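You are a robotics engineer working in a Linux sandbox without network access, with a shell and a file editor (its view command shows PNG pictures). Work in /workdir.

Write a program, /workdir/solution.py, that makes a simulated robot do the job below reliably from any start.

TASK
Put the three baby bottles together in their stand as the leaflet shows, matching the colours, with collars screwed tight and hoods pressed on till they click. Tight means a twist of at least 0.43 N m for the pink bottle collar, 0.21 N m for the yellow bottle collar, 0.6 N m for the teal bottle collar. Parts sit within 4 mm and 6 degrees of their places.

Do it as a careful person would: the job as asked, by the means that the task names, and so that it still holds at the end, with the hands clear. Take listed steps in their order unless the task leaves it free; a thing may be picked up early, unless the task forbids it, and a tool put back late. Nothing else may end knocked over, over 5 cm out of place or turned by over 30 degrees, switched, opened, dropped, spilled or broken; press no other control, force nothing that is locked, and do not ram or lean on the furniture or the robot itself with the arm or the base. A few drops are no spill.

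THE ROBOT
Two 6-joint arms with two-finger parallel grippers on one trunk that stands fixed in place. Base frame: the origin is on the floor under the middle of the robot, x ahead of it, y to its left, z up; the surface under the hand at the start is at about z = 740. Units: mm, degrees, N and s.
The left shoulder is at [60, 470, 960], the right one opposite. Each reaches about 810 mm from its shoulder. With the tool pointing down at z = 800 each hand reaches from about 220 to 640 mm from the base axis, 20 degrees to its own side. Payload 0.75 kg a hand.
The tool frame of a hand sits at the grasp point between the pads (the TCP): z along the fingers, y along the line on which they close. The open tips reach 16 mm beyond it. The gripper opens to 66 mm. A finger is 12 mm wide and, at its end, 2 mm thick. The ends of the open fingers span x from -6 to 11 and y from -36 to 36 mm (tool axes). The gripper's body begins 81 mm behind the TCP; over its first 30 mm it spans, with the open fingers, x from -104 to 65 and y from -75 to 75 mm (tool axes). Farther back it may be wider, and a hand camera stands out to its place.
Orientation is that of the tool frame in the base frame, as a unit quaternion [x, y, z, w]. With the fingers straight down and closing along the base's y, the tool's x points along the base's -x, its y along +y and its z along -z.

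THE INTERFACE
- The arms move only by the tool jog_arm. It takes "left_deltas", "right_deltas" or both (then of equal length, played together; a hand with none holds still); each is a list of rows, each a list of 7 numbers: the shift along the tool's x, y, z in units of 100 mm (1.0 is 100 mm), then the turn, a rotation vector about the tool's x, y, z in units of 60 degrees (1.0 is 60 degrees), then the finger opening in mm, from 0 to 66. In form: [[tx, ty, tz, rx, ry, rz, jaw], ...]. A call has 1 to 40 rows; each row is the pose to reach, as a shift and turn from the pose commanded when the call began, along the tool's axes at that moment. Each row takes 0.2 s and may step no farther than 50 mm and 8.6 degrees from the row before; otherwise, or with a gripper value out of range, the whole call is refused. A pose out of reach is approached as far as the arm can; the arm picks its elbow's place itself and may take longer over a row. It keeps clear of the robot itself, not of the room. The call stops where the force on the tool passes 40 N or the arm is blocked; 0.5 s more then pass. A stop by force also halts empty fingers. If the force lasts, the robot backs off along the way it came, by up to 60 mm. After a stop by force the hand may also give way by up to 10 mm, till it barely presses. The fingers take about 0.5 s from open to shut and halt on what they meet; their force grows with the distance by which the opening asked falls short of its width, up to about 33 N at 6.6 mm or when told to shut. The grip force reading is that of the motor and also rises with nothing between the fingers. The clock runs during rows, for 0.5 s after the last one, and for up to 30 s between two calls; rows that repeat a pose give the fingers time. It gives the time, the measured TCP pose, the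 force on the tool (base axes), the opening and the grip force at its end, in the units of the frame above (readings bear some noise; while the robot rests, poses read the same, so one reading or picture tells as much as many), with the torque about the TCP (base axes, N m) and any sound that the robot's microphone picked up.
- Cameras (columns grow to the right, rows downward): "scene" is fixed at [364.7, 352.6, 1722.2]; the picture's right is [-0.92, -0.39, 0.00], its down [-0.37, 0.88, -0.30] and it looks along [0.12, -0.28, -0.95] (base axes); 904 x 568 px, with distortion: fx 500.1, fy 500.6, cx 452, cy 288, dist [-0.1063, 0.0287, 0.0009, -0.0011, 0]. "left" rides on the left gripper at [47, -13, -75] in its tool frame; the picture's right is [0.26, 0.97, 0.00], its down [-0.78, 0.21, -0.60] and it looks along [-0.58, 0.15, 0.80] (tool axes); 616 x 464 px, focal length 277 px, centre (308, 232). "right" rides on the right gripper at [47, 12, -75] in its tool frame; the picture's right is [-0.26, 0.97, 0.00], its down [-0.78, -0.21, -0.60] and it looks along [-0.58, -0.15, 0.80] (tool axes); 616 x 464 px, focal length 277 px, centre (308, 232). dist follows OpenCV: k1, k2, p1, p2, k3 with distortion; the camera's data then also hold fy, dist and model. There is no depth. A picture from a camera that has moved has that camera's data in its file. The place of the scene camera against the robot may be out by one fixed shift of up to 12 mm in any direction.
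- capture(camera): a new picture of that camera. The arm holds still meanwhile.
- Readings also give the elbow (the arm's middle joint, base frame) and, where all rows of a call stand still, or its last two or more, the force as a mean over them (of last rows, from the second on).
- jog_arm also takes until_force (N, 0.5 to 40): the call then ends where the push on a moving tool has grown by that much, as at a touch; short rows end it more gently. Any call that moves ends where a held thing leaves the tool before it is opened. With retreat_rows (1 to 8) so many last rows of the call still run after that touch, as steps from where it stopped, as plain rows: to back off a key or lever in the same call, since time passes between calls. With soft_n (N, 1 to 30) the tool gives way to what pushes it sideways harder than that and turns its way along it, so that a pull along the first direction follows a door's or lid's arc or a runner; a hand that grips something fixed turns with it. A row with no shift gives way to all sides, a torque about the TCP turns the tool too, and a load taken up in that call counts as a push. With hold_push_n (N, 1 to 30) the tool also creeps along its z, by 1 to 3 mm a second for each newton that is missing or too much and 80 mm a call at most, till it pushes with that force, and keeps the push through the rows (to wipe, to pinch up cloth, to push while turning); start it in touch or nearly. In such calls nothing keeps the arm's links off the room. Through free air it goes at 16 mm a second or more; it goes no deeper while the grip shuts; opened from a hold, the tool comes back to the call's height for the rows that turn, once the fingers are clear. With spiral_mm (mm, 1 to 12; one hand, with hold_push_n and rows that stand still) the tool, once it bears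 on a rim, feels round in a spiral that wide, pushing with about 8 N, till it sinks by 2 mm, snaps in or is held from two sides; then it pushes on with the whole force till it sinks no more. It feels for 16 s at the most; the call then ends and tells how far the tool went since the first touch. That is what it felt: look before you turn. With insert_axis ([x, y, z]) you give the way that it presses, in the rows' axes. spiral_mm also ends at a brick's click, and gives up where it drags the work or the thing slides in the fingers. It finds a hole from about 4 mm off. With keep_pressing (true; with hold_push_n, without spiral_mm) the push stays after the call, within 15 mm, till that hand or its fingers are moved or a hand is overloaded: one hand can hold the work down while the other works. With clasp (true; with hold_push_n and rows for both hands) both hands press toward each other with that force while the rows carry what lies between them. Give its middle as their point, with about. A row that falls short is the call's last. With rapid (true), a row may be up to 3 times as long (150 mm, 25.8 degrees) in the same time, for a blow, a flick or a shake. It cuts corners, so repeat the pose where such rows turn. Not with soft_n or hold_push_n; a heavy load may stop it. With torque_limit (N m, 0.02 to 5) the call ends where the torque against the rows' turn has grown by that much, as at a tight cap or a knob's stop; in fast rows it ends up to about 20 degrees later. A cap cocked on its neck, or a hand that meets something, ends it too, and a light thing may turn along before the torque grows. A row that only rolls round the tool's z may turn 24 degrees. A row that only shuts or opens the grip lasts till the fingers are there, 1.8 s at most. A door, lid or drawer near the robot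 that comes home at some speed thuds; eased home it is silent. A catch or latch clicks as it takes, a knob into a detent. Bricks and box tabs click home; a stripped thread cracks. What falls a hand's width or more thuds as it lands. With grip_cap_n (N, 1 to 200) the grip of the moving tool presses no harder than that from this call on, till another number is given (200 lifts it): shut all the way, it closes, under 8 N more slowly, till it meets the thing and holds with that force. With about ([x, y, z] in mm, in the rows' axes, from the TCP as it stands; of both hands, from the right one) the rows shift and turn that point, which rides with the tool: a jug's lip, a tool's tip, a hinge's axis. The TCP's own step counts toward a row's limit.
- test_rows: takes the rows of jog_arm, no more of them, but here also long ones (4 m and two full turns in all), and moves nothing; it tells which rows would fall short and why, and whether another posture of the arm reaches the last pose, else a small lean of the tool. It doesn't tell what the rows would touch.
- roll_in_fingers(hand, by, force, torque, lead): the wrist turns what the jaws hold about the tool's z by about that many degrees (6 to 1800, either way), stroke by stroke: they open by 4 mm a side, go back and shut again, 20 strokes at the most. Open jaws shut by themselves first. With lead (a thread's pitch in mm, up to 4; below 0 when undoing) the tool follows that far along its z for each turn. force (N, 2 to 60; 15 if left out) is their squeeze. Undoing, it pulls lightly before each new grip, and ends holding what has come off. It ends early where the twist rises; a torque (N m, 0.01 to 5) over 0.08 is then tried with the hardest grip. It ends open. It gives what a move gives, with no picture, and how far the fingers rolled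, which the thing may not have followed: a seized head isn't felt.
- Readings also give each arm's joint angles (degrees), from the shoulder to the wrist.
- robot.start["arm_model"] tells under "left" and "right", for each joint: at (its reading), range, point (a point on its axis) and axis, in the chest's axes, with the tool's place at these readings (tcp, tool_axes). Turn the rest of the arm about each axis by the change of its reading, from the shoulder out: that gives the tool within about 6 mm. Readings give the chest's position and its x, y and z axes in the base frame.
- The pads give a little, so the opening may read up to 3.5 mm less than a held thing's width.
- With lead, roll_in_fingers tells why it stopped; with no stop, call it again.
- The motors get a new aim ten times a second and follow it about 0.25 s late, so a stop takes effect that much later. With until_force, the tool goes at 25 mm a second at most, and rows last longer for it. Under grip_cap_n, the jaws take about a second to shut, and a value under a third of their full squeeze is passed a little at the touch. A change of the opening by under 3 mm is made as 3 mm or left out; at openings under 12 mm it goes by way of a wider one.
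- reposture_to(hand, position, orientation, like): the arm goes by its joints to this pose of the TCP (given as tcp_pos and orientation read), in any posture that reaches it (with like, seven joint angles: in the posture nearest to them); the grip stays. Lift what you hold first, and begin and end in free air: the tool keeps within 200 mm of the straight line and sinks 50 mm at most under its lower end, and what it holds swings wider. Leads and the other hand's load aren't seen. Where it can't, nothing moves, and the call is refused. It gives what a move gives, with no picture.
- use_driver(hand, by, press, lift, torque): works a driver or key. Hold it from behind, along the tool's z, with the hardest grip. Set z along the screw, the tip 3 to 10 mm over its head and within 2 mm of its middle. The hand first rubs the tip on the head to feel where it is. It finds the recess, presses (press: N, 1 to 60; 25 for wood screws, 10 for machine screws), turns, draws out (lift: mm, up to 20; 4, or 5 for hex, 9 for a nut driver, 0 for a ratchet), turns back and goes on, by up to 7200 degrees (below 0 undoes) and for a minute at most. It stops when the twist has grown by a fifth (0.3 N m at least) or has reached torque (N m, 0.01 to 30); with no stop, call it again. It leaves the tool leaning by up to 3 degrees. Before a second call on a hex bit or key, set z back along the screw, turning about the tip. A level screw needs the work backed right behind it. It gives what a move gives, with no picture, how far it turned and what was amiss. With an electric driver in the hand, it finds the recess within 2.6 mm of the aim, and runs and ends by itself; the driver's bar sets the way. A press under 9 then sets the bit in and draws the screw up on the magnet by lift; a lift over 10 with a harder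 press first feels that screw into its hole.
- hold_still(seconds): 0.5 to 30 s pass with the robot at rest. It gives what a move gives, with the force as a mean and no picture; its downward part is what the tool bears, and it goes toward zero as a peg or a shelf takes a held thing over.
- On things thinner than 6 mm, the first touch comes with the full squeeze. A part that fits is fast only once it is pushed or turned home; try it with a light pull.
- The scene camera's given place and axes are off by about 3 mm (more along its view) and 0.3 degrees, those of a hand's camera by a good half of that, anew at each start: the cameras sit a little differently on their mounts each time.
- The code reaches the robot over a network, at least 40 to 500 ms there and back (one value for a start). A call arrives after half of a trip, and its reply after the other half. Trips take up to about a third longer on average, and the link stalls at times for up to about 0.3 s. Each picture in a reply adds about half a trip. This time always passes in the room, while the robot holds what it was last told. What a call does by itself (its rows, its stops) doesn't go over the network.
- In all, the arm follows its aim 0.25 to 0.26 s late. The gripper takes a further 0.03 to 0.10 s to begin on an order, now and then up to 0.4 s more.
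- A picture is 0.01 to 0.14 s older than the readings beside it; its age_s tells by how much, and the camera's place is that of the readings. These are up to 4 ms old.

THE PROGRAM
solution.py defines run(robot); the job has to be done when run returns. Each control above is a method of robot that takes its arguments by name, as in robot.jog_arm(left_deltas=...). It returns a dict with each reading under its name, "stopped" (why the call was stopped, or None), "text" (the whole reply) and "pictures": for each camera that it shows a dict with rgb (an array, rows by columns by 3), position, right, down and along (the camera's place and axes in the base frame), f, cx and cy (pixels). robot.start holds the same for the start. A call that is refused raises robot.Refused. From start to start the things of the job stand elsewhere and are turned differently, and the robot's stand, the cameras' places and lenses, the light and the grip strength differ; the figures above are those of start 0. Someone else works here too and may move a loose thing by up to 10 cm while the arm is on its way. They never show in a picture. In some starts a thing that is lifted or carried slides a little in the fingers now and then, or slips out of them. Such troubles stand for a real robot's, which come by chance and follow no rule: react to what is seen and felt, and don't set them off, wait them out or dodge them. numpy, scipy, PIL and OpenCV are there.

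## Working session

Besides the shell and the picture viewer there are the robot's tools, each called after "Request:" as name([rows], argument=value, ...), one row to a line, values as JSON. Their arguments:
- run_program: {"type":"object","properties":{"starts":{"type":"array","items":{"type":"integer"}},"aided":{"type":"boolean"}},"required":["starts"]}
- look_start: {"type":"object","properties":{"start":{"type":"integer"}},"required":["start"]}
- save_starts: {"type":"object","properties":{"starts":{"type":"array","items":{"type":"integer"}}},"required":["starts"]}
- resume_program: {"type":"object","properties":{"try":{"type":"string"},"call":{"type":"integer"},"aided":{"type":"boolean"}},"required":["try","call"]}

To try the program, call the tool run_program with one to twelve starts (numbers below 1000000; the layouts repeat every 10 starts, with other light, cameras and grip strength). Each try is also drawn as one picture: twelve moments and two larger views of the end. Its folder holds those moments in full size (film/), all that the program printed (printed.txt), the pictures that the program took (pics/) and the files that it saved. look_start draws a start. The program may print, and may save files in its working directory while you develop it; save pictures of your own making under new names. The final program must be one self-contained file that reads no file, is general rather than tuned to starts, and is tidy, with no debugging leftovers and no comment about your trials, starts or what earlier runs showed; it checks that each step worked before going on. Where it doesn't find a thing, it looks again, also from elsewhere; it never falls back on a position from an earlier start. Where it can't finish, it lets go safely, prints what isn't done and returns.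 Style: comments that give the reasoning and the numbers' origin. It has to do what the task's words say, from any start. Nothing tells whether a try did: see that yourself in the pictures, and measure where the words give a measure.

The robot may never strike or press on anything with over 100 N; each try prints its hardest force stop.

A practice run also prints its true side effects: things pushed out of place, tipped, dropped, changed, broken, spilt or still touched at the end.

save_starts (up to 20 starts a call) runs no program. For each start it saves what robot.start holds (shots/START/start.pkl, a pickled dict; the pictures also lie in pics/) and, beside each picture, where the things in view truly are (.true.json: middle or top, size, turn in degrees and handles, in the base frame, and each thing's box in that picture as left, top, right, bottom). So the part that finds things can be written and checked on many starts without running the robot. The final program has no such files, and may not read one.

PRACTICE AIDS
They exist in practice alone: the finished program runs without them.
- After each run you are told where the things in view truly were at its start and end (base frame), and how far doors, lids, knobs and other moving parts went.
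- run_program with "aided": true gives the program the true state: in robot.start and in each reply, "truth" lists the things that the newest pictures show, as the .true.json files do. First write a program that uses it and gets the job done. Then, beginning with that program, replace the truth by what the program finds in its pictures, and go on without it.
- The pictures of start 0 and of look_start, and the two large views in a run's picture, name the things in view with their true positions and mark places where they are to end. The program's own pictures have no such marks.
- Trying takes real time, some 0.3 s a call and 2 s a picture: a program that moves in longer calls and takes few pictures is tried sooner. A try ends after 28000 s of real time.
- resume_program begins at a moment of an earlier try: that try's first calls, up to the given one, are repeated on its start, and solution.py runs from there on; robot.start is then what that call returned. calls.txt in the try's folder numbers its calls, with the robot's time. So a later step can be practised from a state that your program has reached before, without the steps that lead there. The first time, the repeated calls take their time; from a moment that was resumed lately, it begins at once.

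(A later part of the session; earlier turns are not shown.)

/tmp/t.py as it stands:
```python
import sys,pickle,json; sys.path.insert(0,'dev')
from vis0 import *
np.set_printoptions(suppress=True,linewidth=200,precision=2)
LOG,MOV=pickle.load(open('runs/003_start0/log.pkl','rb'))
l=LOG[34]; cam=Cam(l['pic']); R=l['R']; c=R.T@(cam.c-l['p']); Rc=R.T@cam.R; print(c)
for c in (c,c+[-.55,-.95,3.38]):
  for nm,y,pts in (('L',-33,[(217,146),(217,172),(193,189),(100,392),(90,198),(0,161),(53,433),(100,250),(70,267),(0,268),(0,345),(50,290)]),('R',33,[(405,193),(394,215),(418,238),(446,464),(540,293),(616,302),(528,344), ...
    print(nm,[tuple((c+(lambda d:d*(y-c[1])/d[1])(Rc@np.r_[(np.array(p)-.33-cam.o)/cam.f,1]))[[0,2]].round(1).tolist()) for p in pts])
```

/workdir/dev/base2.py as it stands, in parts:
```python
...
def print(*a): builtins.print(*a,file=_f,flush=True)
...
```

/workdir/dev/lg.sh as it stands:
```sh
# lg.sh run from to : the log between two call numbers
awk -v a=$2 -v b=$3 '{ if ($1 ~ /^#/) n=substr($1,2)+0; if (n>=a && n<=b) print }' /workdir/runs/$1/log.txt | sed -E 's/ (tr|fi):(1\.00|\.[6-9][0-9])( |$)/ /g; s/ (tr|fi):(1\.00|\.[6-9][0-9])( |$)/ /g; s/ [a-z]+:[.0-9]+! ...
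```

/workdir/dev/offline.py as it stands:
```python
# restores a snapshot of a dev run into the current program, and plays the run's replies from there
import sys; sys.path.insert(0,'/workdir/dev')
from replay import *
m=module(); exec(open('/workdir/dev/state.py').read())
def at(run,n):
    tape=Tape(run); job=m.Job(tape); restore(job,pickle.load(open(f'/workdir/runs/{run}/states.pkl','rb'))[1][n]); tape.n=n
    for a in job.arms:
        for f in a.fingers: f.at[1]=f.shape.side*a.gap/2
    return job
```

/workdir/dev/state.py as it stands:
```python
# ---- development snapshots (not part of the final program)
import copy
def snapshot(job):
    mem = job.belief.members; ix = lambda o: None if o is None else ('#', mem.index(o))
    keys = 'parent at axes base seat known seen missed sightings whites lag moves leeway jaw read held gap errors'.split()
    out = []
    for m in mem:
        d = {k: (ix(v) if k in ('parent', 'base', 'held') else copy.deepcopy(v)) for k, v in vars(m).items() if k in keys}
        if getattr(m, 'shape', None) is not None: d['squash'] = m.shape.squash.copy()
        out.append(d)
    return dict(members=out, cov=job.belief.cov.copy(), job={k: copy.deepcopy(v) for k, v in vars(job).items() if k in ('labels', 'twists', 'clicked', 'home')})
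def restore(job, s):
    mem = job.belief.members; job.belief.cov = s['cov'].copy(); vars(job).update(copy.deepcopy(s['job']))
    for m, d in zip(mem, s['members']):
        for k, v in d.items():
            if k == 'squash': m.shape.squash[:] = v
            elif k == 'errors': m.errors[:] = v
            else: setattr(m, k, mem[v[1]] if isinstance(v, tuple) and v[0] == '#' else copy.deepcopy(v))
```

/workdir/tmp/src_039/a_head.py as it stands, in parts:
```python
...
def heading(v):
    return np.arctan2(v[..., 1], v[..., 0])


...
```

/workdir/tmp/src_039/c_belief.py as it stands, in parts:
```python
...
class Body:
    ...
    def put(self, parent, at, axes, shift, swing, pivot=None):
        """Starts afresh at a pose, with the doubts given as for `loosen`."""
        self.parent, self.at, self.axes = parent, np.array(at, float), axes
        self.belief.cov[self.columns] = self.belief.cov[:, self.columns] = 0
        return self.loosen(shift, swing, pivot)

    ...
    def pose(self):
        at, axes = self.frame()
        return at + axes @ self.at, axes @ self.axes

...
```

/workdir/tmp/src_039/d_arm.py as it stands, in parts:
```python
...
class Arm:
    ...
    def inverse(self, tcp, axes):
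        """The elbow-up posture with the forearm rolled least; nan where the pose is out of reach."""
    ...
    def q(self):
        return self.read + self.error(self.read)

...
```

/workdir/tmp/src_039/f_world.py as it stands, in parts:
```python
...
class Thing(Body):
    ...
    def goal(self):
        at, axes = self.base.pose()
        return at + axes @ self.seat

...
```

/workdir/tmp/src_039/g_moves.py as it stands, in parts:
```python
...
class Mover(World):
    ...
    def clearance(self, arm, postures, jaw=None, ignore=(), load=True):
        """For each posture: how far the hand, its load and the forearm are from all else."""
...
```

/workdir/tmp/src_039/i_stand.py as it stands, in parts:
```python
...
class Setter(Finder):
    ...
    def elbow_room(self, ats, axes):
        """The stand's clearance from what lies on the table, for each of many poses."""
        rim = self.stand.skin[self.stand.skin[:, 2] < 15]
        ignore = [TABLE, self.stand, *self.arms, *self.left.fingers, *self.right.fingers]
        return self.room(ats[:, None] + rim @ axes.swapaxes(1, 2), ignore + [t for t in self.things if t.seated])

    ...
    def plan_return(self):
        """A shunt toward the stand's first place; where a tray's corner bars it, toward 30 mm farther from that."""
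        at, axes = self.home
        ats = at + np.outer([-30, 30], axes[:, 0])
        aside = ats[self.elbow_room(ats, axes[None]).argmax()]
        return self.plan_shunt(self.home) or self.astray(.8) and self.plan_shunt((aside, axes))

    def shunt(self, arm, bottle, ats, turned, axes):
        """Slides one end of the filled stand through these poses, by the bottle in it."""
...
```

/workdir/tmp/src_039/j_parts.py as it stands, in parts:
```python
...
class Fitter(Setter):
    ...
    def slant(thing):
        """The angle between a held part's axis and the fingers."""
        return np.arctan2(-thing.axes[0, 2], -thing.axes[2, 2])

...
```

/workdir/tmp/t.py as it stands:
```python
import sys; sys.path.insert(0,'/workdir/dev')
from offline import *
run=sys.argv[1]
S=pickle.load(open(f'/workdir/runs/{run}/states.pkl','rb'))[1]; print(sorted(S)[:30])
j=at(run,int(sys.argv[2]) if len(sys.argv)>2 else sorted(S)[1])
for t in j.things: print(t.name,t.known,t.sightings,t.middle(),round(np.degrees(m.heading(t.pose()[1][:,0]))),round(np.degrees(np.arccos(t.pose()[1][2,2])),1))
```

Request:
run_program(starts=[1310,2311,3312,4313,5314,6315,7316,8317,9318,10319,11324,12329])

```text
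start 1310: the program ran to its end; ended at 1091 s after 598 calls; force stops 0; side effects: none; picture: runs/039_start1310/film.png
truly, at the start (base frame, mm): wooden bottle stand middle [478.0, 73.0, 758.0], turned -101.0 degrees; pink baby bottle middle [553.0, 382.0, 804.0], turned -97.0 degrees; bottle teat middle [458.0, 309.0, 766.0], turned -97.0 degrees; yellow baby bottle middle [637.0, 372.0, 804.0], turned -72.0 degrees; bottle teat middle [543.0, 299.0, 766.0], turned -97.0 degrees; teal baby bottle middle [468.0, 392.0, 804.0], turned -47.0 degrees; bottle teat middle [627.0, 289.0, 766.0], turned -97.0 degrees; pink bottle collar middle [605.0, -228.0, 755.0], turned -110.0 degrees; pink bottle hood middle [418.0, -244.0, 766.0], turned -110.0 degrees; yellow bottle collar middle [445.0, -169.0, 755.0], turned -110.0 degrees; yellow bottle hood middle [497.0, -274.0, 766.0], turned -110.0 degrees; teal bottle collar middle [525.0, -199.0, 755.0], turned -110.0 degrees; teal bottle hood middle [577.0, -303.0, 766.0], turned -110.0 degrees; drying tray middle [548.0, 342.0, 747.0], turned -97.0 degrees; drying tray middle [511.0, -236.0, 747.0], turned -110.0 degrees
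truly, at the end (base frame, mm): wooden bottle stand middle [488.0, 70.0, 758.0], turned -93.0 degrees; pink baby bottle middle [493.0, 157.0, 805.0], turned -176.0 degrees; yellow baby bottle middle [488.0, 69.0, 805.0], turned -123.0 degrees; teal baby bottle middle [483.0, -17.0, 805.0], turned -137.0 degrees; pink bottle collar middle [493.0, 157.0, 863.0], turned -132.0 degrees; pink bottle hood middle [493.0, 157.0, 888.0], turned -163.0 degrees; yellow bottle collar middle [488.0, 69.0, 863.0], turned 130.0 degrees; yellow bottle hood middle [488.0, 69.0, 888.0], turned 164.0 degrees; teal bottle collar middle [483.0, -17.0, 863.0], turned 128.0 degrees; teal bottle hood middle [483.0, -17.0, 888.0], turned -144.0 degrees; drying tray middle [548.0, 342.0, 747.0], turned -97.0 degrees; drying tray middle [511.0, -236.0, 747.0], turned -110.0 degrees
Done. Twists read: pink 0.74 N m, yellow 0.57 N m, teal 0.85 N m

start 2311: the program ran to its end; ended at 1065 s after 489 calls; force stops 0; side effects: none; picture: runs/039_start2311/film.png
truly, at the start (base frame, mm): wooden bottle stand middle [504.0, 103.0, 758.0], turned -75.0 degrees; pink baby bottle middle [676.0, 413.0, 804.0], turned -104.0 degrees; bottle teat middle [574.0, 351.0, 766.0], turned -104.0 degrees; yellow baby bottle middle [759.0, 393.0, 804.0], turned -79.0 degrees; bottle teat middle [657.0, 331.0, 766.0], turned -104.0 degrees; teal baby bottle middle [594.0, 433.0, 804.0], turned -54.0 degrees; bottle teat middle [739.0, 311.0, 766.0], turned -104.0 degrees; pink bottle collar middle [518.0, -113.0, 755.0], turned -101.0 degrees; pink bottle hood middle [337.0, -160.0, 766.0], turned -101.0 degrees; yellow bottle collar middle [351.0, -82.0, 755.0], turned -101.0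 degrees; yellow bottle hood middle [420.0, -176.0, 766.0], turned -101.0 degrees; teal bottle collar middle [435.0, -97.0, 755.0], turned -101.0 degrees; teal bottle hood middle [504.0, -192.0, 766.0], turned -101.0 degrees; drying tray middle [427.0, -137.0, 747.0], turned -101.0 degrees; drying tray middle [667.0, 374.0, 747.0], turned -104.0 degrees
truly, at the end (base frame, mm): wooden bottle stand middle [494.0, 127.0, 758.0], turned -73.0 degrees; pink baby bottle middle [469.0, 211.0, 805.0], turned 173.0 degrees; yellow baby bottle middle [495.0, 126.0, 805.0], turned 113.0 degrees; teal baby bottle middle [519.0, 43.0, 805.0], turned -148.0 degrees; pink bottle collar middle [469.0, 211.0, 863.0], turned -132.0 degrees; pink bottle hood middle [469.0, 211.0, 888.0], turned -160.0 degrees; yellow bottle collar middle [495.0, 126.0, 863.0], turned 95.0 degrees; yellow bottle hood middle [495.0, 126.0, 888.0], turned 159.0 degrees; teal bottle collar middle [519.0, 43.0, 863.0], turned 176.0 degrees; teal bottle hood middle [519.0, 43.0, 888.0], turned -106.0 degrees
Done. Twists read: pink 0.85 N m, yellow 0.48 N m, teal 0.82 N m

start 3312: the program ran to its end; ended at 1049 s after 552 calls; force stops 0; side effects: none; picture: runs/039_start3312/film.png
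truly, at the start (base frame, mm): wooden bottle stand middle [465.0, 84.0, 758.0], turned -80.0 degrees; pink baby bottle middle [632.0, 397.0, 804.0], turned -106.0 degrees; bottle teat middle [526.0, 341.0, 766.0], turned -106.0 degrees; yellow baby bottle middle [713.0, 373.0, 804.0], turned -81.0 degrees; bottle teat middle [608.0, 316.0, 766.0], turned -106.0 degrees; teal baby bottle middle [550.0, 421.0, 804.0], turned -56.0 degrees; bottle teat middle [689.0, 292.0, 766.0], turned -106.0 degrees; pink bottle collar middle [653.0, -163.0, 755.0], turned -93.0 degrees; pink bottle hood middle [479.0, -234.0, 766.0], turned -93.0 degrees; yellow bottle collar middle [483.0, -154.0, 755.0], turned -93.0 degrees; yellow bottle hood middle [564.0, -239.0, 766.0], turned -93.0 degrees; teal bottle collar middle [568.0, -159.0, 755.0], turned -93.0 degrees; teal bottle hood middle [649.0, -243.0, 766.0], turned -93.0 degrees; drying tray middle [620.0, 359.0, 747.0], turned -106.0 degrees
truly, at the end (base frame, mm): wooden bottle stand middle [456.0, 86.0, 758.0], turned -79.0 degrees; pink baby bottle middle [440.0, 171.0, 805.0], turned 159.0 degrees; yellow baby bottle middle [456.0, 87.0, 805.0], turned 119.0 degrees; teal baby bottle middle [472.0, -1.0, 805.0], turned -151.0 degrees; pink bottle collar middle [440.0, 171.0, 863.0], turned -104.0 degrees; pink bottle hood middle [440.0, 171.0, 888.0], turned -128.0 degrees; yellow bottle collar middle [456.0, 87.0, 863.0], turned -162.0 degrees; yellow bottle hood middle [456.0, 87.0, 888.0], turned -168.0 degrees; teal bottle collar middle [472.0, -1.0, 863.0], turned -166.0 degrees; teal bottle hood middle [472.0, -1.0, 888.0], turned -115.0 degrees; drying tray middle [620.0, 359.0, 747.0], turned -106.0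 degrees
Done. Twists read: pink 0.67 N m, yellow 0.49 N m, teal 0.91 N m

start 4313: the program ran to its end; ended at 994 s after 509 calls; force stops 0; side effects: none; picture: runs/039_start4313/film.png
truly, at the start (base frame, mm): wooden bottle stand middle [544.0, 85.0, 758.0], turned -82.0 degrees; pink baby bottle middle [450.0, 420.0, 804.0], turned -77.0 degrees; bottle teat middle [386.0, 319.0, 766.0], turned -77.0 degrees; yellow baby bottle middle [533.0, 439.0, 804.0], turned -52.0 degrees; bottle teat middle [469.0, 338.0, 766.0], turned -77.0 degrees; teal baby bottle middle [367.0, 401.0, 804.0], turned -27.0 degrees; bottle teat middle [552.0, 357.0, 766.0], turned -77.0 degrees; pink bottle collar middle [625.0, -167.0, 755.0], turned -80.0 degrees; pink bottle hood middle [471.0, -275.0, 766.0], turned -80.0 degrees; yellow bottle collar middle [457.0, -196.0, 755.0], turned -80.0 degrees; yellow bottle hood middle [554.0, -260.0, 766.0], turned -80.0 degrees; teal bottle collar middle [541.0, -181.0, 755.0], turned -80.0 degrees; teal bottle hood middle [638.0, -246.0, 766.0], turned -80.0 degrees; drying tray middle [459.0, 381.0, 747.0], turned -77.0 degrees; drying tray middle [548.0, -221.0, 747.0], turned -80.0 degrees
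truly, at the end (base frame, mm): wooden bottle stand middle [534.0, 88.0, 758.0], turned -84.0 degrees; pink baby bottle middle [527.0, 176.0, 805.0], turned 179.0 degrees; yellow baby bottle middle [536.0, 89.0, 805.0], turned 173.0 degrees; teal baby bottle middle [542.0, 0.0, 805.0], turned -133.0 degrees; pink bottle collar middle [527.0, 176.0, 863.0], turned -55.0 degrees; pink bottle hood middle [527.0, 176.0, 888.0], turned -5.0 degrees; yellow bottle collar middle [536.0, 89.0, 863.0], turned -119.0 degrees; yellow bottle hood middle [536.0, 89.0, 888.0], turned -157.0 degrees; teal bottle collar middle [542.0, 0.0, 863.0], turned -177.0 degrees; teal bottle hood middle [542.0, 0.0, 888.0], turned -109.0 degrees; drying tray middle [459.0, 381.0, 747.0], turned -77.0 degrees
Done. Twists read: pink 0.69 N m, yellow 0.43 N m, teal 0.83 N m

start 5314: the program ran to its end; ended at 1114 s after 567 calls; force stops 0; side effects: none; picture: runs/039_start5314/film.png
truly, at the start (base frame, mm): wooden bottle stand middle [589.0, 108.0, 758.0], turned -98.0 degrees; pink baby bottle middle [541.0, 413.0, 804.0], turned -102.0 degrees; bottle teat middle [440.0, 350.0, 766.0], turned -102.0 degrees; yellow baby bottle middle [624.0, 395.0, 804.0], turned -77.0 degrees; bottle teat middle [523.0, 331.0, 766.0], turned -102.0 degrees; teal baby bottle middle [458.0, 432.0, 804.0], turned -52.0 degrees; bottle teat middle [606.0, 313.0, 766.0], turned -102.0 degrees; pink bottle collar middle [653.0, -167.0, 755.0], turned -105.0 degrees; pink bottle hood middle [468.0, -199.0, 766.0], turned -105.0 degrees; yellow bottle collar middle [489.0, -122.0, 755.0], turned -105.0 degrees; yellow bottle hood middle [550.0, -222.0, 766.0], turned -105.0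 degrees; teal bottle collar middle [571.0, -144.0, 755.0], turned -105.0 degrees; teal bottle hood middle [632.0, -244.0, 766.0], turned -105.0 degrees; drying tray middle [561.0, -183.0, 747.0], turned -105.0 degrees; drying tray middle [533.0, 374.0, 747.0], turned -102.0 degrees
truly, at the end (base frame, mm): wooden bottle stand middle [587.0, 115.0, 758.0], turned -98.0 degrees; pink baby bottle middle [600.0, 201.0, 805.0], turned 171.0 degrees; yellow baby bottle middle [587.0, 116.0, 805.0], turned 163.0 degrees; teal baby bottle middle [573.0, 27.0, 805.0], turned 170.0 degrees; pink bottle collar middle [600.0, 201.0, 863.0], turned -125.0 degrees; pink bottle hood middle [600.0, 201.0, 888.0], turned -55.0 degrees; yellow bottle collar middle [587.0, 116.0, 863.0], turned -176.0 degrees; yellow bottle hood middle [587.0, 116.0, 888.0], turned -139.0 degrees; teal bottle collar middle [573.0, 27.0, 863.0], turned 159.0 degrees; teal bottle hood middle [573.0, 27.0, 888.0], turned -162.0 degrees; drying tray middle [533.0, 374.0, 747.0], turned -102.0 degrees
Setback: the teal hood has to be gripped anew
Done. Twists read: pink 0.80 N m, yellow 0.57 N m, teal 0.83 N m

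start 6315: the program ran to its end; ended at 1223 s after 544 calls; force stops 0; side effects: none; picture: runs/039_start6315/film.png
truly, at the start (base frame, mm): wooden bottle stand middle [564.0, 130.0, 758.0], turned -93.0 degrees; pink baby bottle middle [648.0, 410.0, 804.0], turned -96.0 degrees; bottle teat middle [554.0, 336.0, 766.0], turned -96.0 degrees; yellow baby bottle middle [732.0, 401.0, 804.0], turned -71.0 degrees; bottle teat middle [639.0, 326.0, 766.0], turned -96.0 degrees; teal baby bottle middle [563.0, 419.0, 804.0], turned -46.0 degrees; bottle teat middle [723.0, 317.0, 766.0], turned -96.0 degrees; pink bottle collar middle [546.0, -126.0, 755.0], turned -100.0 degrees; pink bottle hood middle [364.0, -174.0, 766.0], turned -100.0 degrees; yellow bottle collar middle [379.0, -95.0, 755.0], turned -100.0 degrees; yellow bottle hood middle [448.0, -189.0, 766.0], turned -100.0 degrees; teal bottle collar middle [462.0, -110.0, 755.0], turned -100.0 degrees; teal bottle hood middle [532.0, -204.0, 766.0], turned -100.0 degrees; drying tray middle [455.0, -150.0, 747.0], turned -100.0 degrees
truly, at the end (base frame, mm): wooden bottle stand middle [564.0, 138.0, 758.0], turned -90.0 degrees; pink baby bottle middle [565.0, 225.0, 805.0], turned -178.0 degrees; yellow baby bottle middle [564.0, 138.0, 805.0], turned 103.0 degrees; teal baby bottle middle [562.0, 49.0, 805.0], turned -149.0 degrees; pink bottle collar middle [565.0, 225.0, 863.0], turned -129.0 degrees; pink bottle hood middle [565.0, 225.0, 888.0], turned -153.0 degrees; yellow bottle collar middle [564.0, 138.0, 863.0], turned 101.0 degrees; yellow bottle hood middle [564.0, 138.0, 888.0], turned 161.0 degrees; teal bottle collar middle [562.0, 49.0, 863.0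], turned 166.0 degrees; teal bottle hood middle [562.0, 49.0, 888.0], turned -162.0 degrees
Done. Twists read: pink 0.69 N m, yellow 0.52 N m, teal 0.82 N m

start 7316: the program ran to its end; ended at 1140 s after 578 calls; force stops 0; side effects: none; picture: runs/039_start7316/film.png
truly, at the start (base frame, mm): wooden bottle stand middle [485.0, 16.0, 758.0], turned -102.0 degrees; pink baby bottle middle [606.0, 304.0, 804.0], turned -101.0 degrees; bottle teat middle [507.0, 237.0, 766.0], turned -101.0 degrees; yellow baby bottle middle [689.0, 288.0, 804.0], turned -76.0 degrees; bottle teat middle [590.0, 221.0, 766.0], turned -101.0 degrees; teal baby bottle middle [522.0, 320.0, 804.0], turned -51.0 degrees; bottle teat middle [674.0, 206.0, 766.0], turned -101.0 degrees; pink bottle collar middle [604.0, -230.0, 755.0], turned -87.0 degrees; pink bottle hood middle [439.0, -319.0, 766.0], turned -87.0 degrees; yellow bottle collar middle [434.0, -240.0, 755.0], turned -87.0 degrees; yellow bottle hood middle [524.0, -315.0, 766.0], turned -87.0 degrees; teal bottle collar middle [519.0, -235.0, 755.0], turned -87.0 degrees; teal bottle hood middle [609.0, -310.0, 766.0], turned -87.0 degrees; drying tray middle [521.0, -275.0, 747.0], turned -87.0 degrees
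truly, at the end (base frame, mm): wooden bottle stand middle [478.0, 17.0, 758.0], turned -104.0 degrees; pink baby bottle middle [500.0, 102.0, 805.0], turned 172.0 degrees; yellow baby bottle middle [477.0, 18.0, 805.0], turned 106.0 degrees; teal baby bottle middle [456.0, -68.0, 805.0], turned -142.0 degrees; pink bottle collar middle [500.0, 102.0, 863.0], turned -1.0 degrees; pink bottle hood middle [500.0, 102.0, 888.0], turned -13.0 degrees; yellow bottle collar middle [477.0, 18.0, 863.0], turned -117.0 degrees; yellow bottle hood middle [477.0, 18.0, 888.0], turned -176.0 degrees; teal bottle collar middle [456.0, -68.0, 863.0], turned 179.0 degrees; teal bottle hood middle [456.0, -68.0, 888.0], turned -133.0 degrees; drying tray middle [521.0, -275.0, 747.0], turned -87.0 degrees
Done. Twists read: pink 0.67 N m, yellow 0.63 N m, teal 0.88 N m

start 8317: the program ran to its end; ended at 1143 s after 536 calls; force stops 0; side effects: none; picture: runs/039_start8317/film.png
truly, at the start (base frame, mm): wooden bottle stand middle [521.0, 39.0, 758.0], turned -102.0 degrees; pink baby bottle middle [631.0, 350.0, 804.0], turned -111.0 degrees; bottle teat middle [522.0, 301.0, 766.0], turned -111.0 degrees; yellow baby bottle middle [711.0, 320.0, 804.0], turned -86.0 degrees; bottle teat middle [602.0, 271.0, 766.0], turned -111.0 degrees; teal baby bottle middle [552.0, 380.0, 804.0], turned -61.0 degrees; bottle teat middle [681.0, 241.0, 766.0], turned -111.0 degrees; pink bottle collar middle [593.0, -229.0, 755.0], turned -80.0 degrees; pink bottle hood middle [440.0, -337.0, 766.0], turned -80.0 degrees; yellow bottle collar middle [426.0, -258.0, 755.0], turned -80.0 degrees; yellow bottle hood middle [523.0, -322.0, 766.0], turned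 -80.0 degrees; teal bottle collar middle [510.0, -243.0, 755.0], turned -80.0 degrees; teal bottle hood middle [607.0, -307.0, 766.0], turned -80.0 degrees; drying tray middle [517.0, -283.0, 747.0], turned -80.0 degrees
truly, at the end (base frame, mm): wooden bottle stand middle [516.0, 41.0, 758.0], turned -102.0 degrees; pink baby bottle middle [536.0, 126.0, 805.0], turned 165.0 degrees; yellow baby bottle middle [515.0, 40.0, 805.0], turned 90.0 degrees; teal baby bottle middle [496.0, -46.0, 805.0], turned -165.0 degrees; pink bottle collar middle [536.0, 126.0, 863.0], turned -76.0 degrees; pink bottle hood middle [536.0, 126.0, 888.0], turned -3.0 degrees; yellow bottle collar middle [515.0, 40.0, 863.0], turned 154.0 degrees; yellow bottle hood middle [515.0, 40.0, 888.0], turned -175.0 degrees; teal bottle collar middle [496.0, -46.0, 863.0], turned -175.0 degrees; teal bottle hood middle [496.0, -46.0, 888.0], turned -150.0 degrees; drying tray middle [516.0, -283.0, 747.0], turned -80.0 degrees
Done. Twists read: pink 0.65 N m, yellow 0.46 N m, teal 0.82 N m

start 9318: the program ran to its end; ended at 1205 s after 627 calls; force stops 1, the hardest at 49 N; side effects: none; picture: runs/039_start9318/film.png
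truly, at the start (base frame, mm): wooden bottle stand middle [555.0, 125.0, 758.0], turned -107.0 degrees; pink baby bottle middle [482.0, 440.0, 804.0], turned -99.0 degrees; bottle teat middle [385.0, 370.0, 766.0], turned -99.0 degrees; yellow baby bottle middle [566.0, 426.0, 804.0], turned -74.0 degrees; bottle teat middle [468.0, 357.0, 766.0], turned -99.0 degrees; teal baby bottle middle [398.0, 453.0, 804.0], turned -49.0 degrees; bottle teat middle [552.0, 343.0, 766.0], turned -99.0 degrees; pink bottle collar middle [655.0, -164.0, 755.0], turned -102.0 degrees; pink bottle hood middle [472.0, -206.0, 766.0], turned -102.0 degrees; yellow bottle collar middle [489.0, -127.0, 755.0], turned -102.0 degrees; yellow bottle hood middle [555.0, -224.0, 766.0], turned -102.0 degrees; teal bottle collar middle [572.0, -146.0, 755.0], turned -102.0 degrees; teal bottle hood middle [638.0, -242.0, 766.0], turned -102.0 degrees; drying tray middle [476.0, 400.0, 747.0], turned -99.0 degrees; drying tray middle [563.0, -185.0, 747.0], turned -102.0 degrees
truly, at the end (base frame, mm): wooden bottle stand middle [557.0, 124.0, 758.0], turned -105.0 degrees; pink baby bottle middle [580.0, 208.0, 805.0], turned 160.0 degrees; yellow baby bottle middle [557.0, 123.0, 805.0], turned 147.0 degrees; teal baby bottle middle [534.0, 39.0, 805.0], turned 155.0 degrees; pink bottle collar middle [580.0, 208.0, 863.0], turned -118.0 degrees; pink bottle hood middle [580.0, 208.0, 888.0], turned -58.0 degrees; yellow bottle collar middle [557.0, 123.0, 863.0], turned -178.0 degrees; yellow bottle hood middle [557.0, 123.0, 888.0], turned -145.0 degrees; teal bottle collar middle [534.0, 39.0, 863.0], turned 164.0 degrees; teal bottle hood middle [534.0, 39.0, 888.0], turned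 -155.0 degrees; drying tray middle [471.0, 453.0, 747.0], turned -83.0 degrees
Setback: the teal hood has to be gripped anew
Setback: the left arm was stopped: stopped in row 22 (left hand): the force on the tool passed its limit at 49 N (the readings are from after the stop); the commanded pose is now the measured one
Done. Twists read: pink 0.81 N m, yellow 0.47 N m, teal 0.86 N m

start 10319: the program ran to its end; ended at 1007 s after 556 calls; force stops 0; side effects: none; picture: runs/039_start10319/film.png
truly, at the start (base frame, mm): wooden bottle stand middle [496.0, 23.0, 758.0], turned -128.0 degrees; pink baby bottle middle [592.0, 313.0, 804.0], turned -107.0 degrees; bottle teat middle [486.0, 258.0, 766.0], turned -107.0 degrees; yellow baby bottle middle [673.0, 288.0, 804.0], turned -82.0 degrees; bottle teat middle [567.0, 233.0, 766.0], turned -107.0 degrees; teal baby bottle middle [511.0, 338.0, 804.0], turned -57.0 degrees; bottle teat middle [648.0, 208.0, 766.0], turned -107.0 degrees; pink bottle collar middle [610.0, -231.0, 755.0], turned -90.0 degrees; pink bottle hood middle [441.0, -312.0, 766.0], turned -90.0 degrees; yellow bottle collar middle [440.0, -232.0, 755.0], turned -90.0 degrees; yellow bottle hood middle [526.0, -311.0, 766.0], turned -90.0 degrees; teal bottle collar middle [525.0, -231.0, 755.0], turned -90.0 degrees; teal bottle hood middle [611.0, -311.0, 766.0], turned -90.0 degrees; drying tray middle [580.0, 275.0, 747.0], turned -107.0 degrees; drying tray middle [525.0, -271.0, 747.0], turned -90.0 degrees
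truly, at the end (base frame, mm): wooden bottle stand middle [478.0, 23.0, 758.0], turned -132.0 degrees; pink baby bottle middle [538.0, 89.0, 805.0], turned -87.0 degrees; yellow baby bottle middle [477.0, 22.0, 805.0], turned -126.0 degrees; teal baby bottle middle [419.0, -44.0, 805.0], turned -111.0 degrees; pink bottle collar middle [538.0, 89.0, 863.0], turned -4.0 degrees; pink bottle hood middle [538.0, 89.0, 888.0], turned 49.0 degrees; yellow bottle collar middle [477.0, 22.0, 863.0], turned 20.0 degrees; yellow bottle hood middle [477.0, 22.0, 888.0], turned 50.0 degrees; teal bottle collar middle [419.0, -44.0, 863.0], turned -114.0 degrees; teal bottle hood middle [419.0, -44.0, 888.0], turned -68.0 degrees; drying tray middle [525.0, -271.0, 747.0], turned -90.0 degrees
Done. Twists read: pink 0.70 N m, yellow 0.47 N m, teal 0.85 N m

start 11324: the program ran to its end; ended at 1237 s after 526 calls; force stops 0; side effects: none; picture: runs/039_start11324/film.png
truly, at the start (base frame, mm): wooden bottle stand middle [589.0, 108.0, 758.0], turned -98.0 degrees; pink baby bottle middle [541.0, 413.0, 804.0], turned -102.0 degrees; bottle teat middle [440.0, 350.0, 766.0], turned -102.0 degrees; yellow baby bottle middle [624.0, 395.0, 804.0], turned -77.0 degrees; bottle teat middle [523.0, 331.0, 766.0], turned -102.0 degrees; teal baby bottle middle [458.0, 432.0, 804.0], turned -52.0 degrees; bottle teat middle [606.0, 313.0, 766.0], turned -102.0 degrees; pink bottle collar middle [653.0, -167.0, 755.0], turned -105.0 degrees; pink bottle hood middle [468.0, -199.0, 766.0], turned -105.0 degrees; yellow bottle collar middle [489.0, -122.0, 755.0], turned -105.0 degrees; yellow bottle hood middle [550.0, -222.0, 766.0], turned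 -105.0 degrees; teal bottle collar middle [571.0, -144.0, 755.0], turned -105.0 degrees; teal bottle hood middle [632.0, -244.0, 766.0], turned -105.0 degrees; drying tray middle [561.0, -183.0, 747.0], turned -105.0 degrees; drying tray middle [532.0, 374.0, 747.0], turned -102.0 degrees
truly, at the end (base frame, mm): wooden bottle stand middle [586.0, 116.0, 758.0], turned -98.0 degrees; pink baby bottle middle [598.0, 203.0, 805.0], turned 173.0 degrees; yellow baby bottle middle [587.0, 115.0, 805.0], turned 162.0 degrees; teal baby bottle middle [573.0, 29.0, 805.0], turned 167.0 degrees; pink bottle collar middle [598.0, 203.0, 863.0], turned -114.0 degrees; pink bottle hood middle [598.0, 203.0, 888.0], turned -56.0 degrees; yellow bottle collar middle [587.0, 115.0, 863.0], turned -155.0 degrees; yellow bottle hood middle [587.0, 115.0, 888.0], turned -140.0 degrees; teal bottle collar middle [573.0, 29.0, 863.0], turned 155.0 degrees; teal bottle hood middle [573.0, 29.0, 888.0], turned -168.0 degrees; drying tray middle [533.0, 374.0, 747.0], turned -102.0 degrees
Done. Twists read: pink 0.75 N m, yellow 0.45 N m, teal 0.85 N m

start 12329: the program ran to its end; ended at 1164 s after 605 calls; force stops 0; side effects: none; picture: runs/039_start12329/film.png
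truly, at the start (base frame, mm): wooden bottle stand middle [496.0, 23.0, 758.0], turned -128.0 degrees; pink baby bottle middle [592.0, 313.0, 804.0], turned -107.0 degrees; bottle teat middle [486.0, 258.0, 766.0], turned -107.0 degrees; yellow baby bottle middle [673.0, 288.0, 804.0], turned -82.0 degrees; bottle teat middle [567.0, 233.0, 766.0], turned -107.0 degrees; teal baby bottle middle [511.0, 338.0, 804.0], turned -57.0 degrees; bottle teat middle [648.0, 208.0, 766.0], turned -107.0 degrees; pink bottle collar middle [610.0, -231.0, 755.0], turned -90.0 degrees; pink bottle hood middle [441.0, -312.0, 766.0], turned -90.0 degrees; yellow bottle collar middle [440.0, -232.0, 755.0], turned -90.0 degrees; yellow bottle hood middle [526.0, -311.0, 766.0], turned -90.0 degrees; teal bottle collar middle [525.0, -231.0, 755.0], turned -90.0 degrees; teal bottle hood middle [611.0, -311.0, 766.0], turned -90.0 degrees; drying tray middle [525.0, -271.0, 747.0], turned -90.0 degrees
truly, at the end (base frame, mm): wooden bottle stand middle [490.0, 10.0, 758.0], turned -127.0 degrees; pink baby bottle middle [543.0, 81.0, 805.0], turned -85.0 degrees; yellow baby bottle middle [490.0, 11.0, 805.0], turned 9.0 degrees; teal baby bottle middle [437.0, -61.0, 805.0], turned -109.0 degrees; pink bottle collar middle [543.0, 81.0, 863.0], turned -7.0 degrees; pink bottle hood middle [543.0, 81.0, 888.0], turned 133.0 degrees; yellow bottle collar middle [490.0, 11.0, 863.0], turned 13.0 degrees; yellow bottle hood middle [490.0, 11.0, 888.0], turned 55.0 degrees; teal bottle collar middle [437.0, -61.0, 863.0], turned -96.0 degrees; teal bottle hood middle [437.0, -61.0, 888.0], turned -69.0 degrees; drying tray middle [525.0, -271.0, 747.0], turned -90.0 degrees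; drying tray middle [580.0, 275.0, 747.0], turned -107.0 degrees
Setback: the pink hood has to be gripped anew
Setback: the pink hood has to be gripped anew
Done. Twists read: pink 0.68 N m, yellow 0.43 N m, teal 0.82 N m
```

```bash
cd /workdir; for s in 9318 5314 12329; do echo $s; grep -E '^(==|!!)' runs/039_start$s/log.txt | sed 's/== //' | sed -n '/tighten teal/,$p' | cut -c1-90 | tr '\n' ';' | cut -c1-1500; echo; done; python3 - <<'E'
import glob,re,collections
for f in sorted(glob.glob('runs/039_*/log.txt')):
    cur=None; out=[]
    for l in open(f):
        if l.startswith('=='):
            cur=None
            if l.startswith('== put'):
                w=l.split(); cur=[''.join(x[0] for x in w[3:-1]),0,0]; out.append(cur)
        elif cur:
            cur[2]+=1
            if 'hold_push' in l: cur[1]+=1
    print(f[5:19],' '.join(f'{a}:{b}/{c}' for a,b,c in out))
E
```

```text
9318
tighten teal teal hood #390;take right yellow hood #449;put right yellow hood #458;take right pink hood #471;put right pink hood #478;take right teal hood #501;put right teal hood #509;!! FAILED put the teal hood has to be gripped anew;free_hands #512;set_down right teal hood #513;find teal hood #518;take right teal hood #525;put right teal hood #532;press pink pink hood #555;press yellow yellow hood #565;press teal teal hood #574;shunt left teal bottle #584;shunt left pink bottle #596;!! FAILED shunt the left arm was stopped: stopped in row 22 (left hand): the force on the ;free_hands #606;shunt left pink bottle #607;check #621;free_hands #625;

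5314
tighten teal teal hood #337;take right yellow hood #385;put right yellow hood #394;take right pink hood #410;put right pink hood #417;take right teal hood #451;put right teal hood #458;!! FAILED put the teal hood has to be gripped anew;free_hands #461;set_down right teal hood #462;find teal hood #467;take right teal hood #474;put right teal hood #481;press pink pink hood #494;press yellow yellow hood #505;press teal teal hood #515;shunt right teal bottle #526;shunt left pink bottle #544;check #561;free_hands #565;

12329
tighten teal teal hood #360;take right teal hood #405;put right teal hood #414;take right yellow hood #435;put right yellow hood #442;take right pink hood #464;put right pink hood #471;!! FAILED put the pink hood has to be gripped anew;free_hands #474;set_down right pink hood #475;find pink hood #480;take right pink hood #487;put right pink hood #494;!! FAILED put the pink hood has to be gripped anew;free_hands #497;set_down right pink hood #498;find pink hood #503;take right pink hood #510;put right pink hood #517;press pink pink hood #533;press yellow yellow hood #546;press teal teal hood #555;shunt right teal bottle #566;shunt left pink bottle #582;check #599;free_hands #603;

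039_start10319 tb:1/13 pb:1/14 yb:2/16 t:1/13 t:1/14 t:1/15 tc:1/13 yc:1/15 pc:4/63 th:1/20 yh:1/13 ph:1/17
039_start11324 tb:1/13 pb:1/21 yb:1/13 t:1/13 t:1/13 t:1/15 pc:2/24 yc:1/13 tc:1/16 yh:1/14 ph:1/24 th:1/24
039_start12329 tb:3/16 pb:2/19 yb:1/13 t:1/16 t:1/13 t:1/14 tc:1/19 yc:2/26 pc:3/41 th:1/21 yh:1/22 ph:0/4 ph:0/4 ph:1/16
039_start1310/ tb:1/13 pb:1/13 yb:2/15 t:1/19 t:1/13 t:1/16 pc:1/19 yc:1/18 tc:7/86 yh:1/23 ph:1/14 th:1/32
039_start2311/ tb:1/13 pb:1/13 yb:2/14 t:1/17 t:1/14 t:1/14 pc:1/13 yc:1/13 tc:1/17 yh:1/14 ph:1/17 th:1/17
039_start3312/ tb:1/16 pb:3/15 yb:2/14 t:1/13 t:1/16 t:1/15 pc:4/61 yc:1/14 tc:2/23 th:1/14 yh:1/16 ph:1/15
039_start4313/ yb:1/13 pb:1/14 tb:1/13 t:1/13 t:1/13 t:1/14 pc:1/13 yc:1/17 tc:1/16 yh:1/22 ph:1/21 th:1/28
039_start5314/ tb:1/15 pb:1/19 yb:1/13 t:2/26 t:1/13 t:1/17 pc:1/17 yc:1/25 tc:1/13 yh:1/16 ph:2/34 th:0/4 th:1/13
039_start6315/ tb:1/13 pb:1/13 yb:1/13 t:1/22 t:1/16 t:1/17 pc:1/19 yc:2/25 tc:1/18 yh:1/18 ph:1/19 th:1/18
039_start7316/ tb:1/13 pb:1/13 yb:1/13 t:1/13 t:1/19 t:1/16 pc:1/14 tc:1/22 yc:1/20 th:2/34 yh:1/26 ph:1/24
039_start8317/ tb:1/14 pb:1/13 yb:3/16 t:1/13 t:1/13 t:1/14 pc:1/16 yc:1/16 tc:1/16 yh:1/16 ph:1/15 th:1/23
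039_start9318/ pb:1/14 tb:1/15 yb:2/15 t:1/13 t:1/15 t:1/16 yc:2/47 pc:2/44 tc:2/35 yh:1/13 ph:1/23 th:0/4 th:1/23
```

View /workdir/runs/039_start9318/film.png

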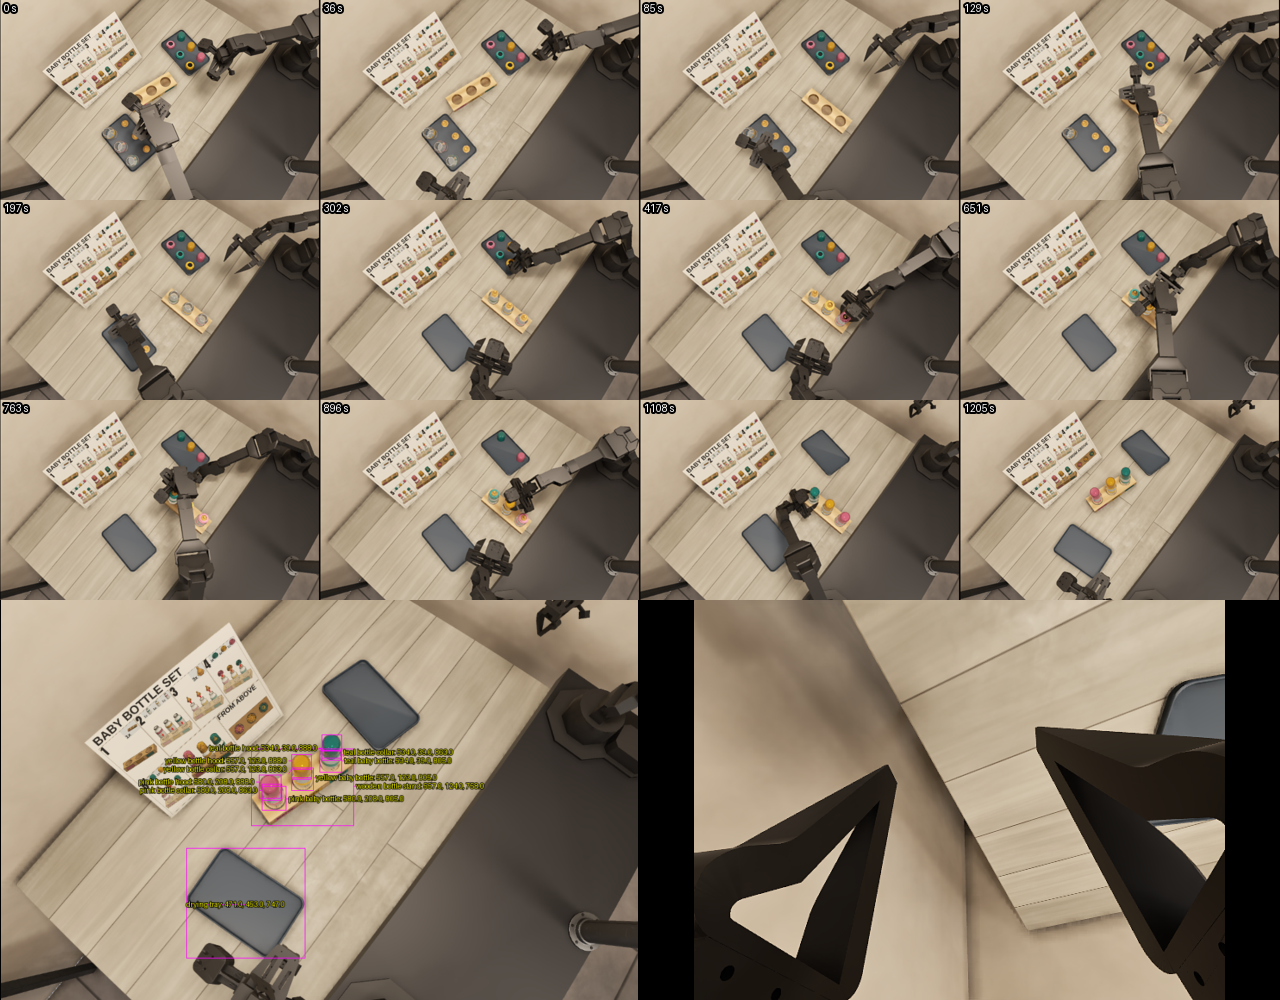

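```bash
cd /workdir && export OMP_NUM_THREADS=1; sh dev/lg.sh 039_start9318 584 622 190; python3 tmp/t.py 039_start9318 596 | head -4; python3 tmp/t.py 039_start9318 607 | head -4; ls runs/039_start9318/ov | tail -18 | tr '\n' ' '; cat > tmp/u.py <<'E'
import sys,re,glob; sys.path.insert(0,'/workdir/dev')
from offline import *
np.set_printoptions(precision=0)
j=at('039_start9318',596); arm,b,ats,turned,axes=j.plan_return()
pts=ats+turned@b.seat+57*m.UP-3*axes[:,2]; q=arm.inverse(pts,axes)
print('head',m.heading(axes[:,2])/m.DEG,'tilt',np.arccos(-axes[2,2])/m.DEG)
for k in range(len(q)): print(pts[k],q[k]/m.DEG,round(j.elbow_room(ats[k:k+1],turned[k:k+1])[0]),np.round(j.clearance(arm,q[k],66,[t for t in j.things if t.kind!='tray'])))
E
python3 tmp/u.py
```

```text
#584 L t=1092 n=4 (440.7,91.2,957.0) q6=-1 F(-0,1,-5) T(-0.21,-0.14,0.01) gap 12.1 
== shunt left teal bottle #584
#585 R t=1098 n=21 (299.8,-500.6,1020.5) q6=4 F(4,-0,-1) T(-0.08,-0.24,0.06) gap 63.5 
#586 L t=1105 n=31 (461.5,152.5,834.2) q6=128 F(3,-0,2) T(-0.01,0.14,-0.21) gap 66.0 
#587 look left 0.2s fi:.55!108/0 st:.94 tb:.89 th:.78 yb:.90 pb:.90 tc:.75
#588 look right 0.1s 
#589 L t=1108 n=10 (438.6,93.8,803.8) q6=129 F(-8,5,4) T(-0.04,0.12,-0.21) gap 66.0 
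#590 L t=1110 n=3 (438.7,93.0,803.6) q6=129 F(-5,4,3) T(0.01,0.18,0.05) gap 52.4 cap200 
#591 L t=1116 n=32 (450.6,8.9,804.0) q6=116 F(-10,10,6) T(-0.03,0.20,-0.16) gap 52.4 
#592 L t=1119 n=3 (450.6,9.0,803.9) q6=116 F(-2,2,0) T(0.03,-0.13,0.17) gap 66.0 cap200 
#593 L t=1121 n=8 (472.2,67.1,836.7) q6=117 F(10,-6,-5) T(-0.03,-0.11,0.20) gap 66.0 
#594 L t=1127 n=24 (303.9,147.8,974.0) q6=3 F(5,-5,-1) T(-0.06,-0.03,0.01) gap 66.0 
#595 look left 0.3s st:.69 ph:.86 yh:.96 pb:.88 th:.80 yb:.96 pc:.96 tb:.89 yc:1.00 tc:1.00
#596 look scene 0.2s st:.99 th:.74 yh:.82 tb:.80 tc:.92 yb:.83 yc:.98
== shunt left pink bottle #596
#597 L t=1131 n=5 (368.0,143.0,910.1) q6=3 F(1,-2,4) T(0.14,0.19,0.10) gap 66.0 
#598 L leap t=1132 (384.4,136.4,867.2) dq (-0.1,-1.0,-0.7,0.7,0.4,-0.6) 
#599 L t=1135 n=10 (280.4,154.0,822.6) q6=-1 F(3,-4,3) T(0.24,0.03,0.09) gap 66.0 
#600 look left 0.3s st:.92 pb:.88 pc:.62 ph:.86 yb:.90 yh:.89 tb:.91 yc:.98
#601 look right 0.1s 
#602 L t=1138 n=10 (291.6,89.2,804.4) q6=-5 F(-3,4,4) T(-0.24,-0.10,-0.11) gap 66.0 
#603 L t=1140 n=3 (292.5,88.4,804.4) q6=-5 F(-3,5,5) T(-0.16,-0.07,-0.05) gap 52.1 cap200 
#604 L t=1146 n=26 (511.5,222.6,803.5) q6=-33 F(-12,3,10) T(0.05,0.14,0.03) gap 52.1 
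#605 L t=1148 n=3 (511.1,222.5,803.4) q6=-33 F(-1,-0,-0) T(0.03,-0.05,0.08) gap 66.0 cap200 
#606 L t=1153 n=38 (628.3,451.5,787.4) q6=47 F(1,-0,2) T(0.00,0.17,0.00) gap 62.6 stopped in row 22 (left hand): the force on the tool passed its limit at 49 N (the readings are from after t
!! FAILED shunt the left arm was stopped: stopped in row 22 (left hand): the force on the tool passed its limit at 49 N (the readings are from after the stop); the commanded pose is now the 
== free_hands #606
#607 L leap t=1154 (585.0,452.6,832.3) dq (-0.2,1.2,-0.7,-1.8,-0.4,1.7) 
== shunt left pink bottle #607
#608 L leap t=1157 (584.4,434.5,836.4) dq (0.1,0.1,-0.6,-0.8,0.5,0.8) 
#609 L t=1161 n=15 (469.5,274.0,828.6) q6=-13 F(-5,1,4) T(0.22,0.18,0.02) gap 66.0 
#610 look left 0.3s st:.90 pb:.92 ph:.93 pc:.70 yb:.90 tb:.93 yh:.95
#611 look right 0.1s 
#612 L t=1164 n=10 (511.2,222.6,803.9) q6=-14 F(-5,2,5) T(-0.14,-0.11,-0.15) gap 66.0 
#613 L t=1166 n=3 (511.6,222.3,803.7) q6=-14 F(-6,2,7) T(0.28,0.18,0.11) gap 51.8 cap200 
#614 L t=1173 n=32 (578.0,211.1,803.6) q6=-25 F(-11,4,6) T(-0.08,-0.03,-0.10) gap 51.8 
#615 L t=1175 n=3 (578.0,211.0,803.6) q6=-25 F(-0,1,2) T(0.22,0.09,0.08) gap 65.7 cap200 
#616 L t=1177 n=7 (536.1,261.2,833.0) q6=-23 F(6,-3,-5) T(0.15,0.13,0.15) gap 65.7 
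#617 L t=1180 n=10 (576.8,272.3,956.6) q6=-27 F(-0,2,-4) T(-0.17,-0.08,-0.08) gap 65.7 
#618 L leap t=1181 (553.1,264.3,948.9) dq (0.2,0.9,0.5,0.8,-0.4,-0.7) 
#619 L t=1183 n=7 (460.2,209.7,972.1) q6=2 F(-0,1,-5) T(-0.08,-0.25,0.00) gap 65.7 
#620 look left 0.3s st:.86 yh:.91 ph:.88 pb:.86 yb:.73 tb:.87 pc:1.00 yc:.99 
#621 look scene 0.2s tr:.08!439/1 st:.82 ph:.79 th:.72 tb:.81 tc:.79
== check #621
#622 L t=1186 n=6 (374.8,222.7,1039.3) q6=-39 F(6,-4,3) T(0.17,0.13,0.08) gap 65.7 
[0, 17, 29, 36, 50, 57, 72, 79, 94, 101, 114, 121, 136, 143, 159, 166, 213, 220, 264, 271, 306, 349, 390, 449, 458, 471, 478, 501, 509, 512]
tray True 80 [ 561.95 -184.97  746.02] 77 0.0
tray True 101 [473.37 401.37 745.87] 80 0.0
stand True 155 [371.19  46.67 758.23] 154 0.0
[0, 17, 29, 36, 50, 57, 72, 79, 94, 101, 114, 121, 136, 143, 159, 166, 213, 220, 264, 271, 306, 349, 390, 449, 458, 471, 478, 501, 509, 512]
tray True 80 [ 561.91 -184.94  746.02] 77 0.0
tray True 101 [473.32 401.37 745.86] 80 0.0
stand True 156 [512.42 133.32 758.23] 89 0.0
558.jpg 559.jpg 567.jpg 568.jpg 576.jpg 577.jpg 587.jpg 588.jpg 595.jpg 596.jpg 600.jpg 601.jpg 610.jpg 611.jpg 620.jpg 621.jpg 624.jpg 625.jpg head -80.00000000000003 tilt 76.0
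[292.  88. 804.] [-44.  52. 121.  37. -70.  -5.] 27 17.0
[303. 108. 804.] [-40.  52. 122.  42. -71.  -4.] 30 17.0
[316. 127. 804.] [-35.  52. 122.  47. -72.  -5.] 33 17.0
[330. 145. 804.] [-30.  52. 122.  52. -72.  -5.] 37 17.0
[346. 161. 804.] [-25.  52. 120.  56. -72.  -7.] 40 17.0
[364. 175. 804.] [-21.  52. 118.  61. -71.  -9.] 40 17.0
[383. 188. 804.] [-18.  53. 115.  65. -71. -11.] 40 17.0
[403. 199. 804.] [-15.  54. 112.  69. -70. -14.] 40 17.0
[424. 208. 804.] [-13.  55. 108.  73. -70. -17.] 40 11.0
[445. 216. 804.] [-11.  56. 103.  76. -70. -21.] 40 11.0
[468. 221. 804.] [ -9.  57.  98.  78. -69. -24.] 39 7.0
[490. 223. 804.] [ -8.  59.  93.  80. -69. -28.] 35 7.0
[513. 224. 804.] [ -8.  61.  87.  82. -69. -32.] 33 5.0
```

```bash
cd /workdir && export OMP_NUM_THREADS=1; cat > tmp/u.py <<'E'
import sys,re,glob; sys.path.insert(0,'/workdir/dev')
from offline import *
np.set_printoptions(precision=0)
j=at('039_start9318',596); print(j.left.limits/m.DEG); print(j.right.limits/m.DEG)
go=j.go
def g(arm,path,free=True):
    if j.robot.n==605: print(arm.q/m.DEG); print(path/m.DEG); raise Stop
    go(arm,path,free)
j.go=g
try: j.shunt(*j.plan_return())
except Stop: pass
for run,n,n0 in (('039_start9318',509,501),('039_start5314',458,451),('039_start12329',471,464),('039_start12329',494,487),('039_start12329',517,510)):
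    j=at(run,n); a=j.right; th=a.held; s0=j.slant(th)/m.DEG
    try: j.put(a)
    except m.Failed as e: print(e)
    except Stop: pass
    print(run,n,th.goal(),'slant',round(s0),round(j.slant(th)/m.DEG),'q',a.q/m.DEG,'head',round(m.heading(a.pose()[1][:,2])/m.DEG),'yaw',round(m.heading(j.stand.axes[:,0])/m.DEG))
E
python3 tmp/u.py
```

```text
[[-175.  -93.   -9. -175. -105. -175.]
 [ 175.   81.  167.  175.  126.  175.]]
[[-175.  -93.   -9. -175. -105. -175.]
 [ 175.   81.  167.  175.  126.  175.]]
[ -8.  62.  87.  83. -69. -33.]
[[ -7.  61.  88.  84. -70. -33.]
 [ -5.  60.  89.  85. -71. -33.]
 [ -4.  59.  90.  86. -72. -33.]
 [ -2.  58.  91.  88. -72. -33.]
 [ -0.  57.  92.  89. -73. -33.]
 [  1.  57.  92. -90.  74. 147.]]
the teal hood has to be gripped anew
039_start9318 509 [439.  90. 868.] slant 32 28 q [ 58.  68.  15. -10.  66.  19.] head 41 yaw 178
the teal hood has to be gripped anew
039_start5314 458 [434.  92. 867.] slant 32 28 q [ 54.  65.  22.  10.  62. -20.] head 71 yaw 179
the pink hood has to be gripped anew
039_start12329 471 [436.  92. 867.] slant 32 29 q [56. 65. 21. -0. 62.  0.] head 56 yaw 0
the pink hood has to be gripped anew
039_start12329 494 [436.  93. 867.] slant 32 29 q [56. 65. 21.  0. 61. -0.] head 56 yaw 0
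039_start12329 517 [436.  94. 867.] slant 32 179 q [56. 54. 39.  0. 55.  0.] head 56 yaw 1
```

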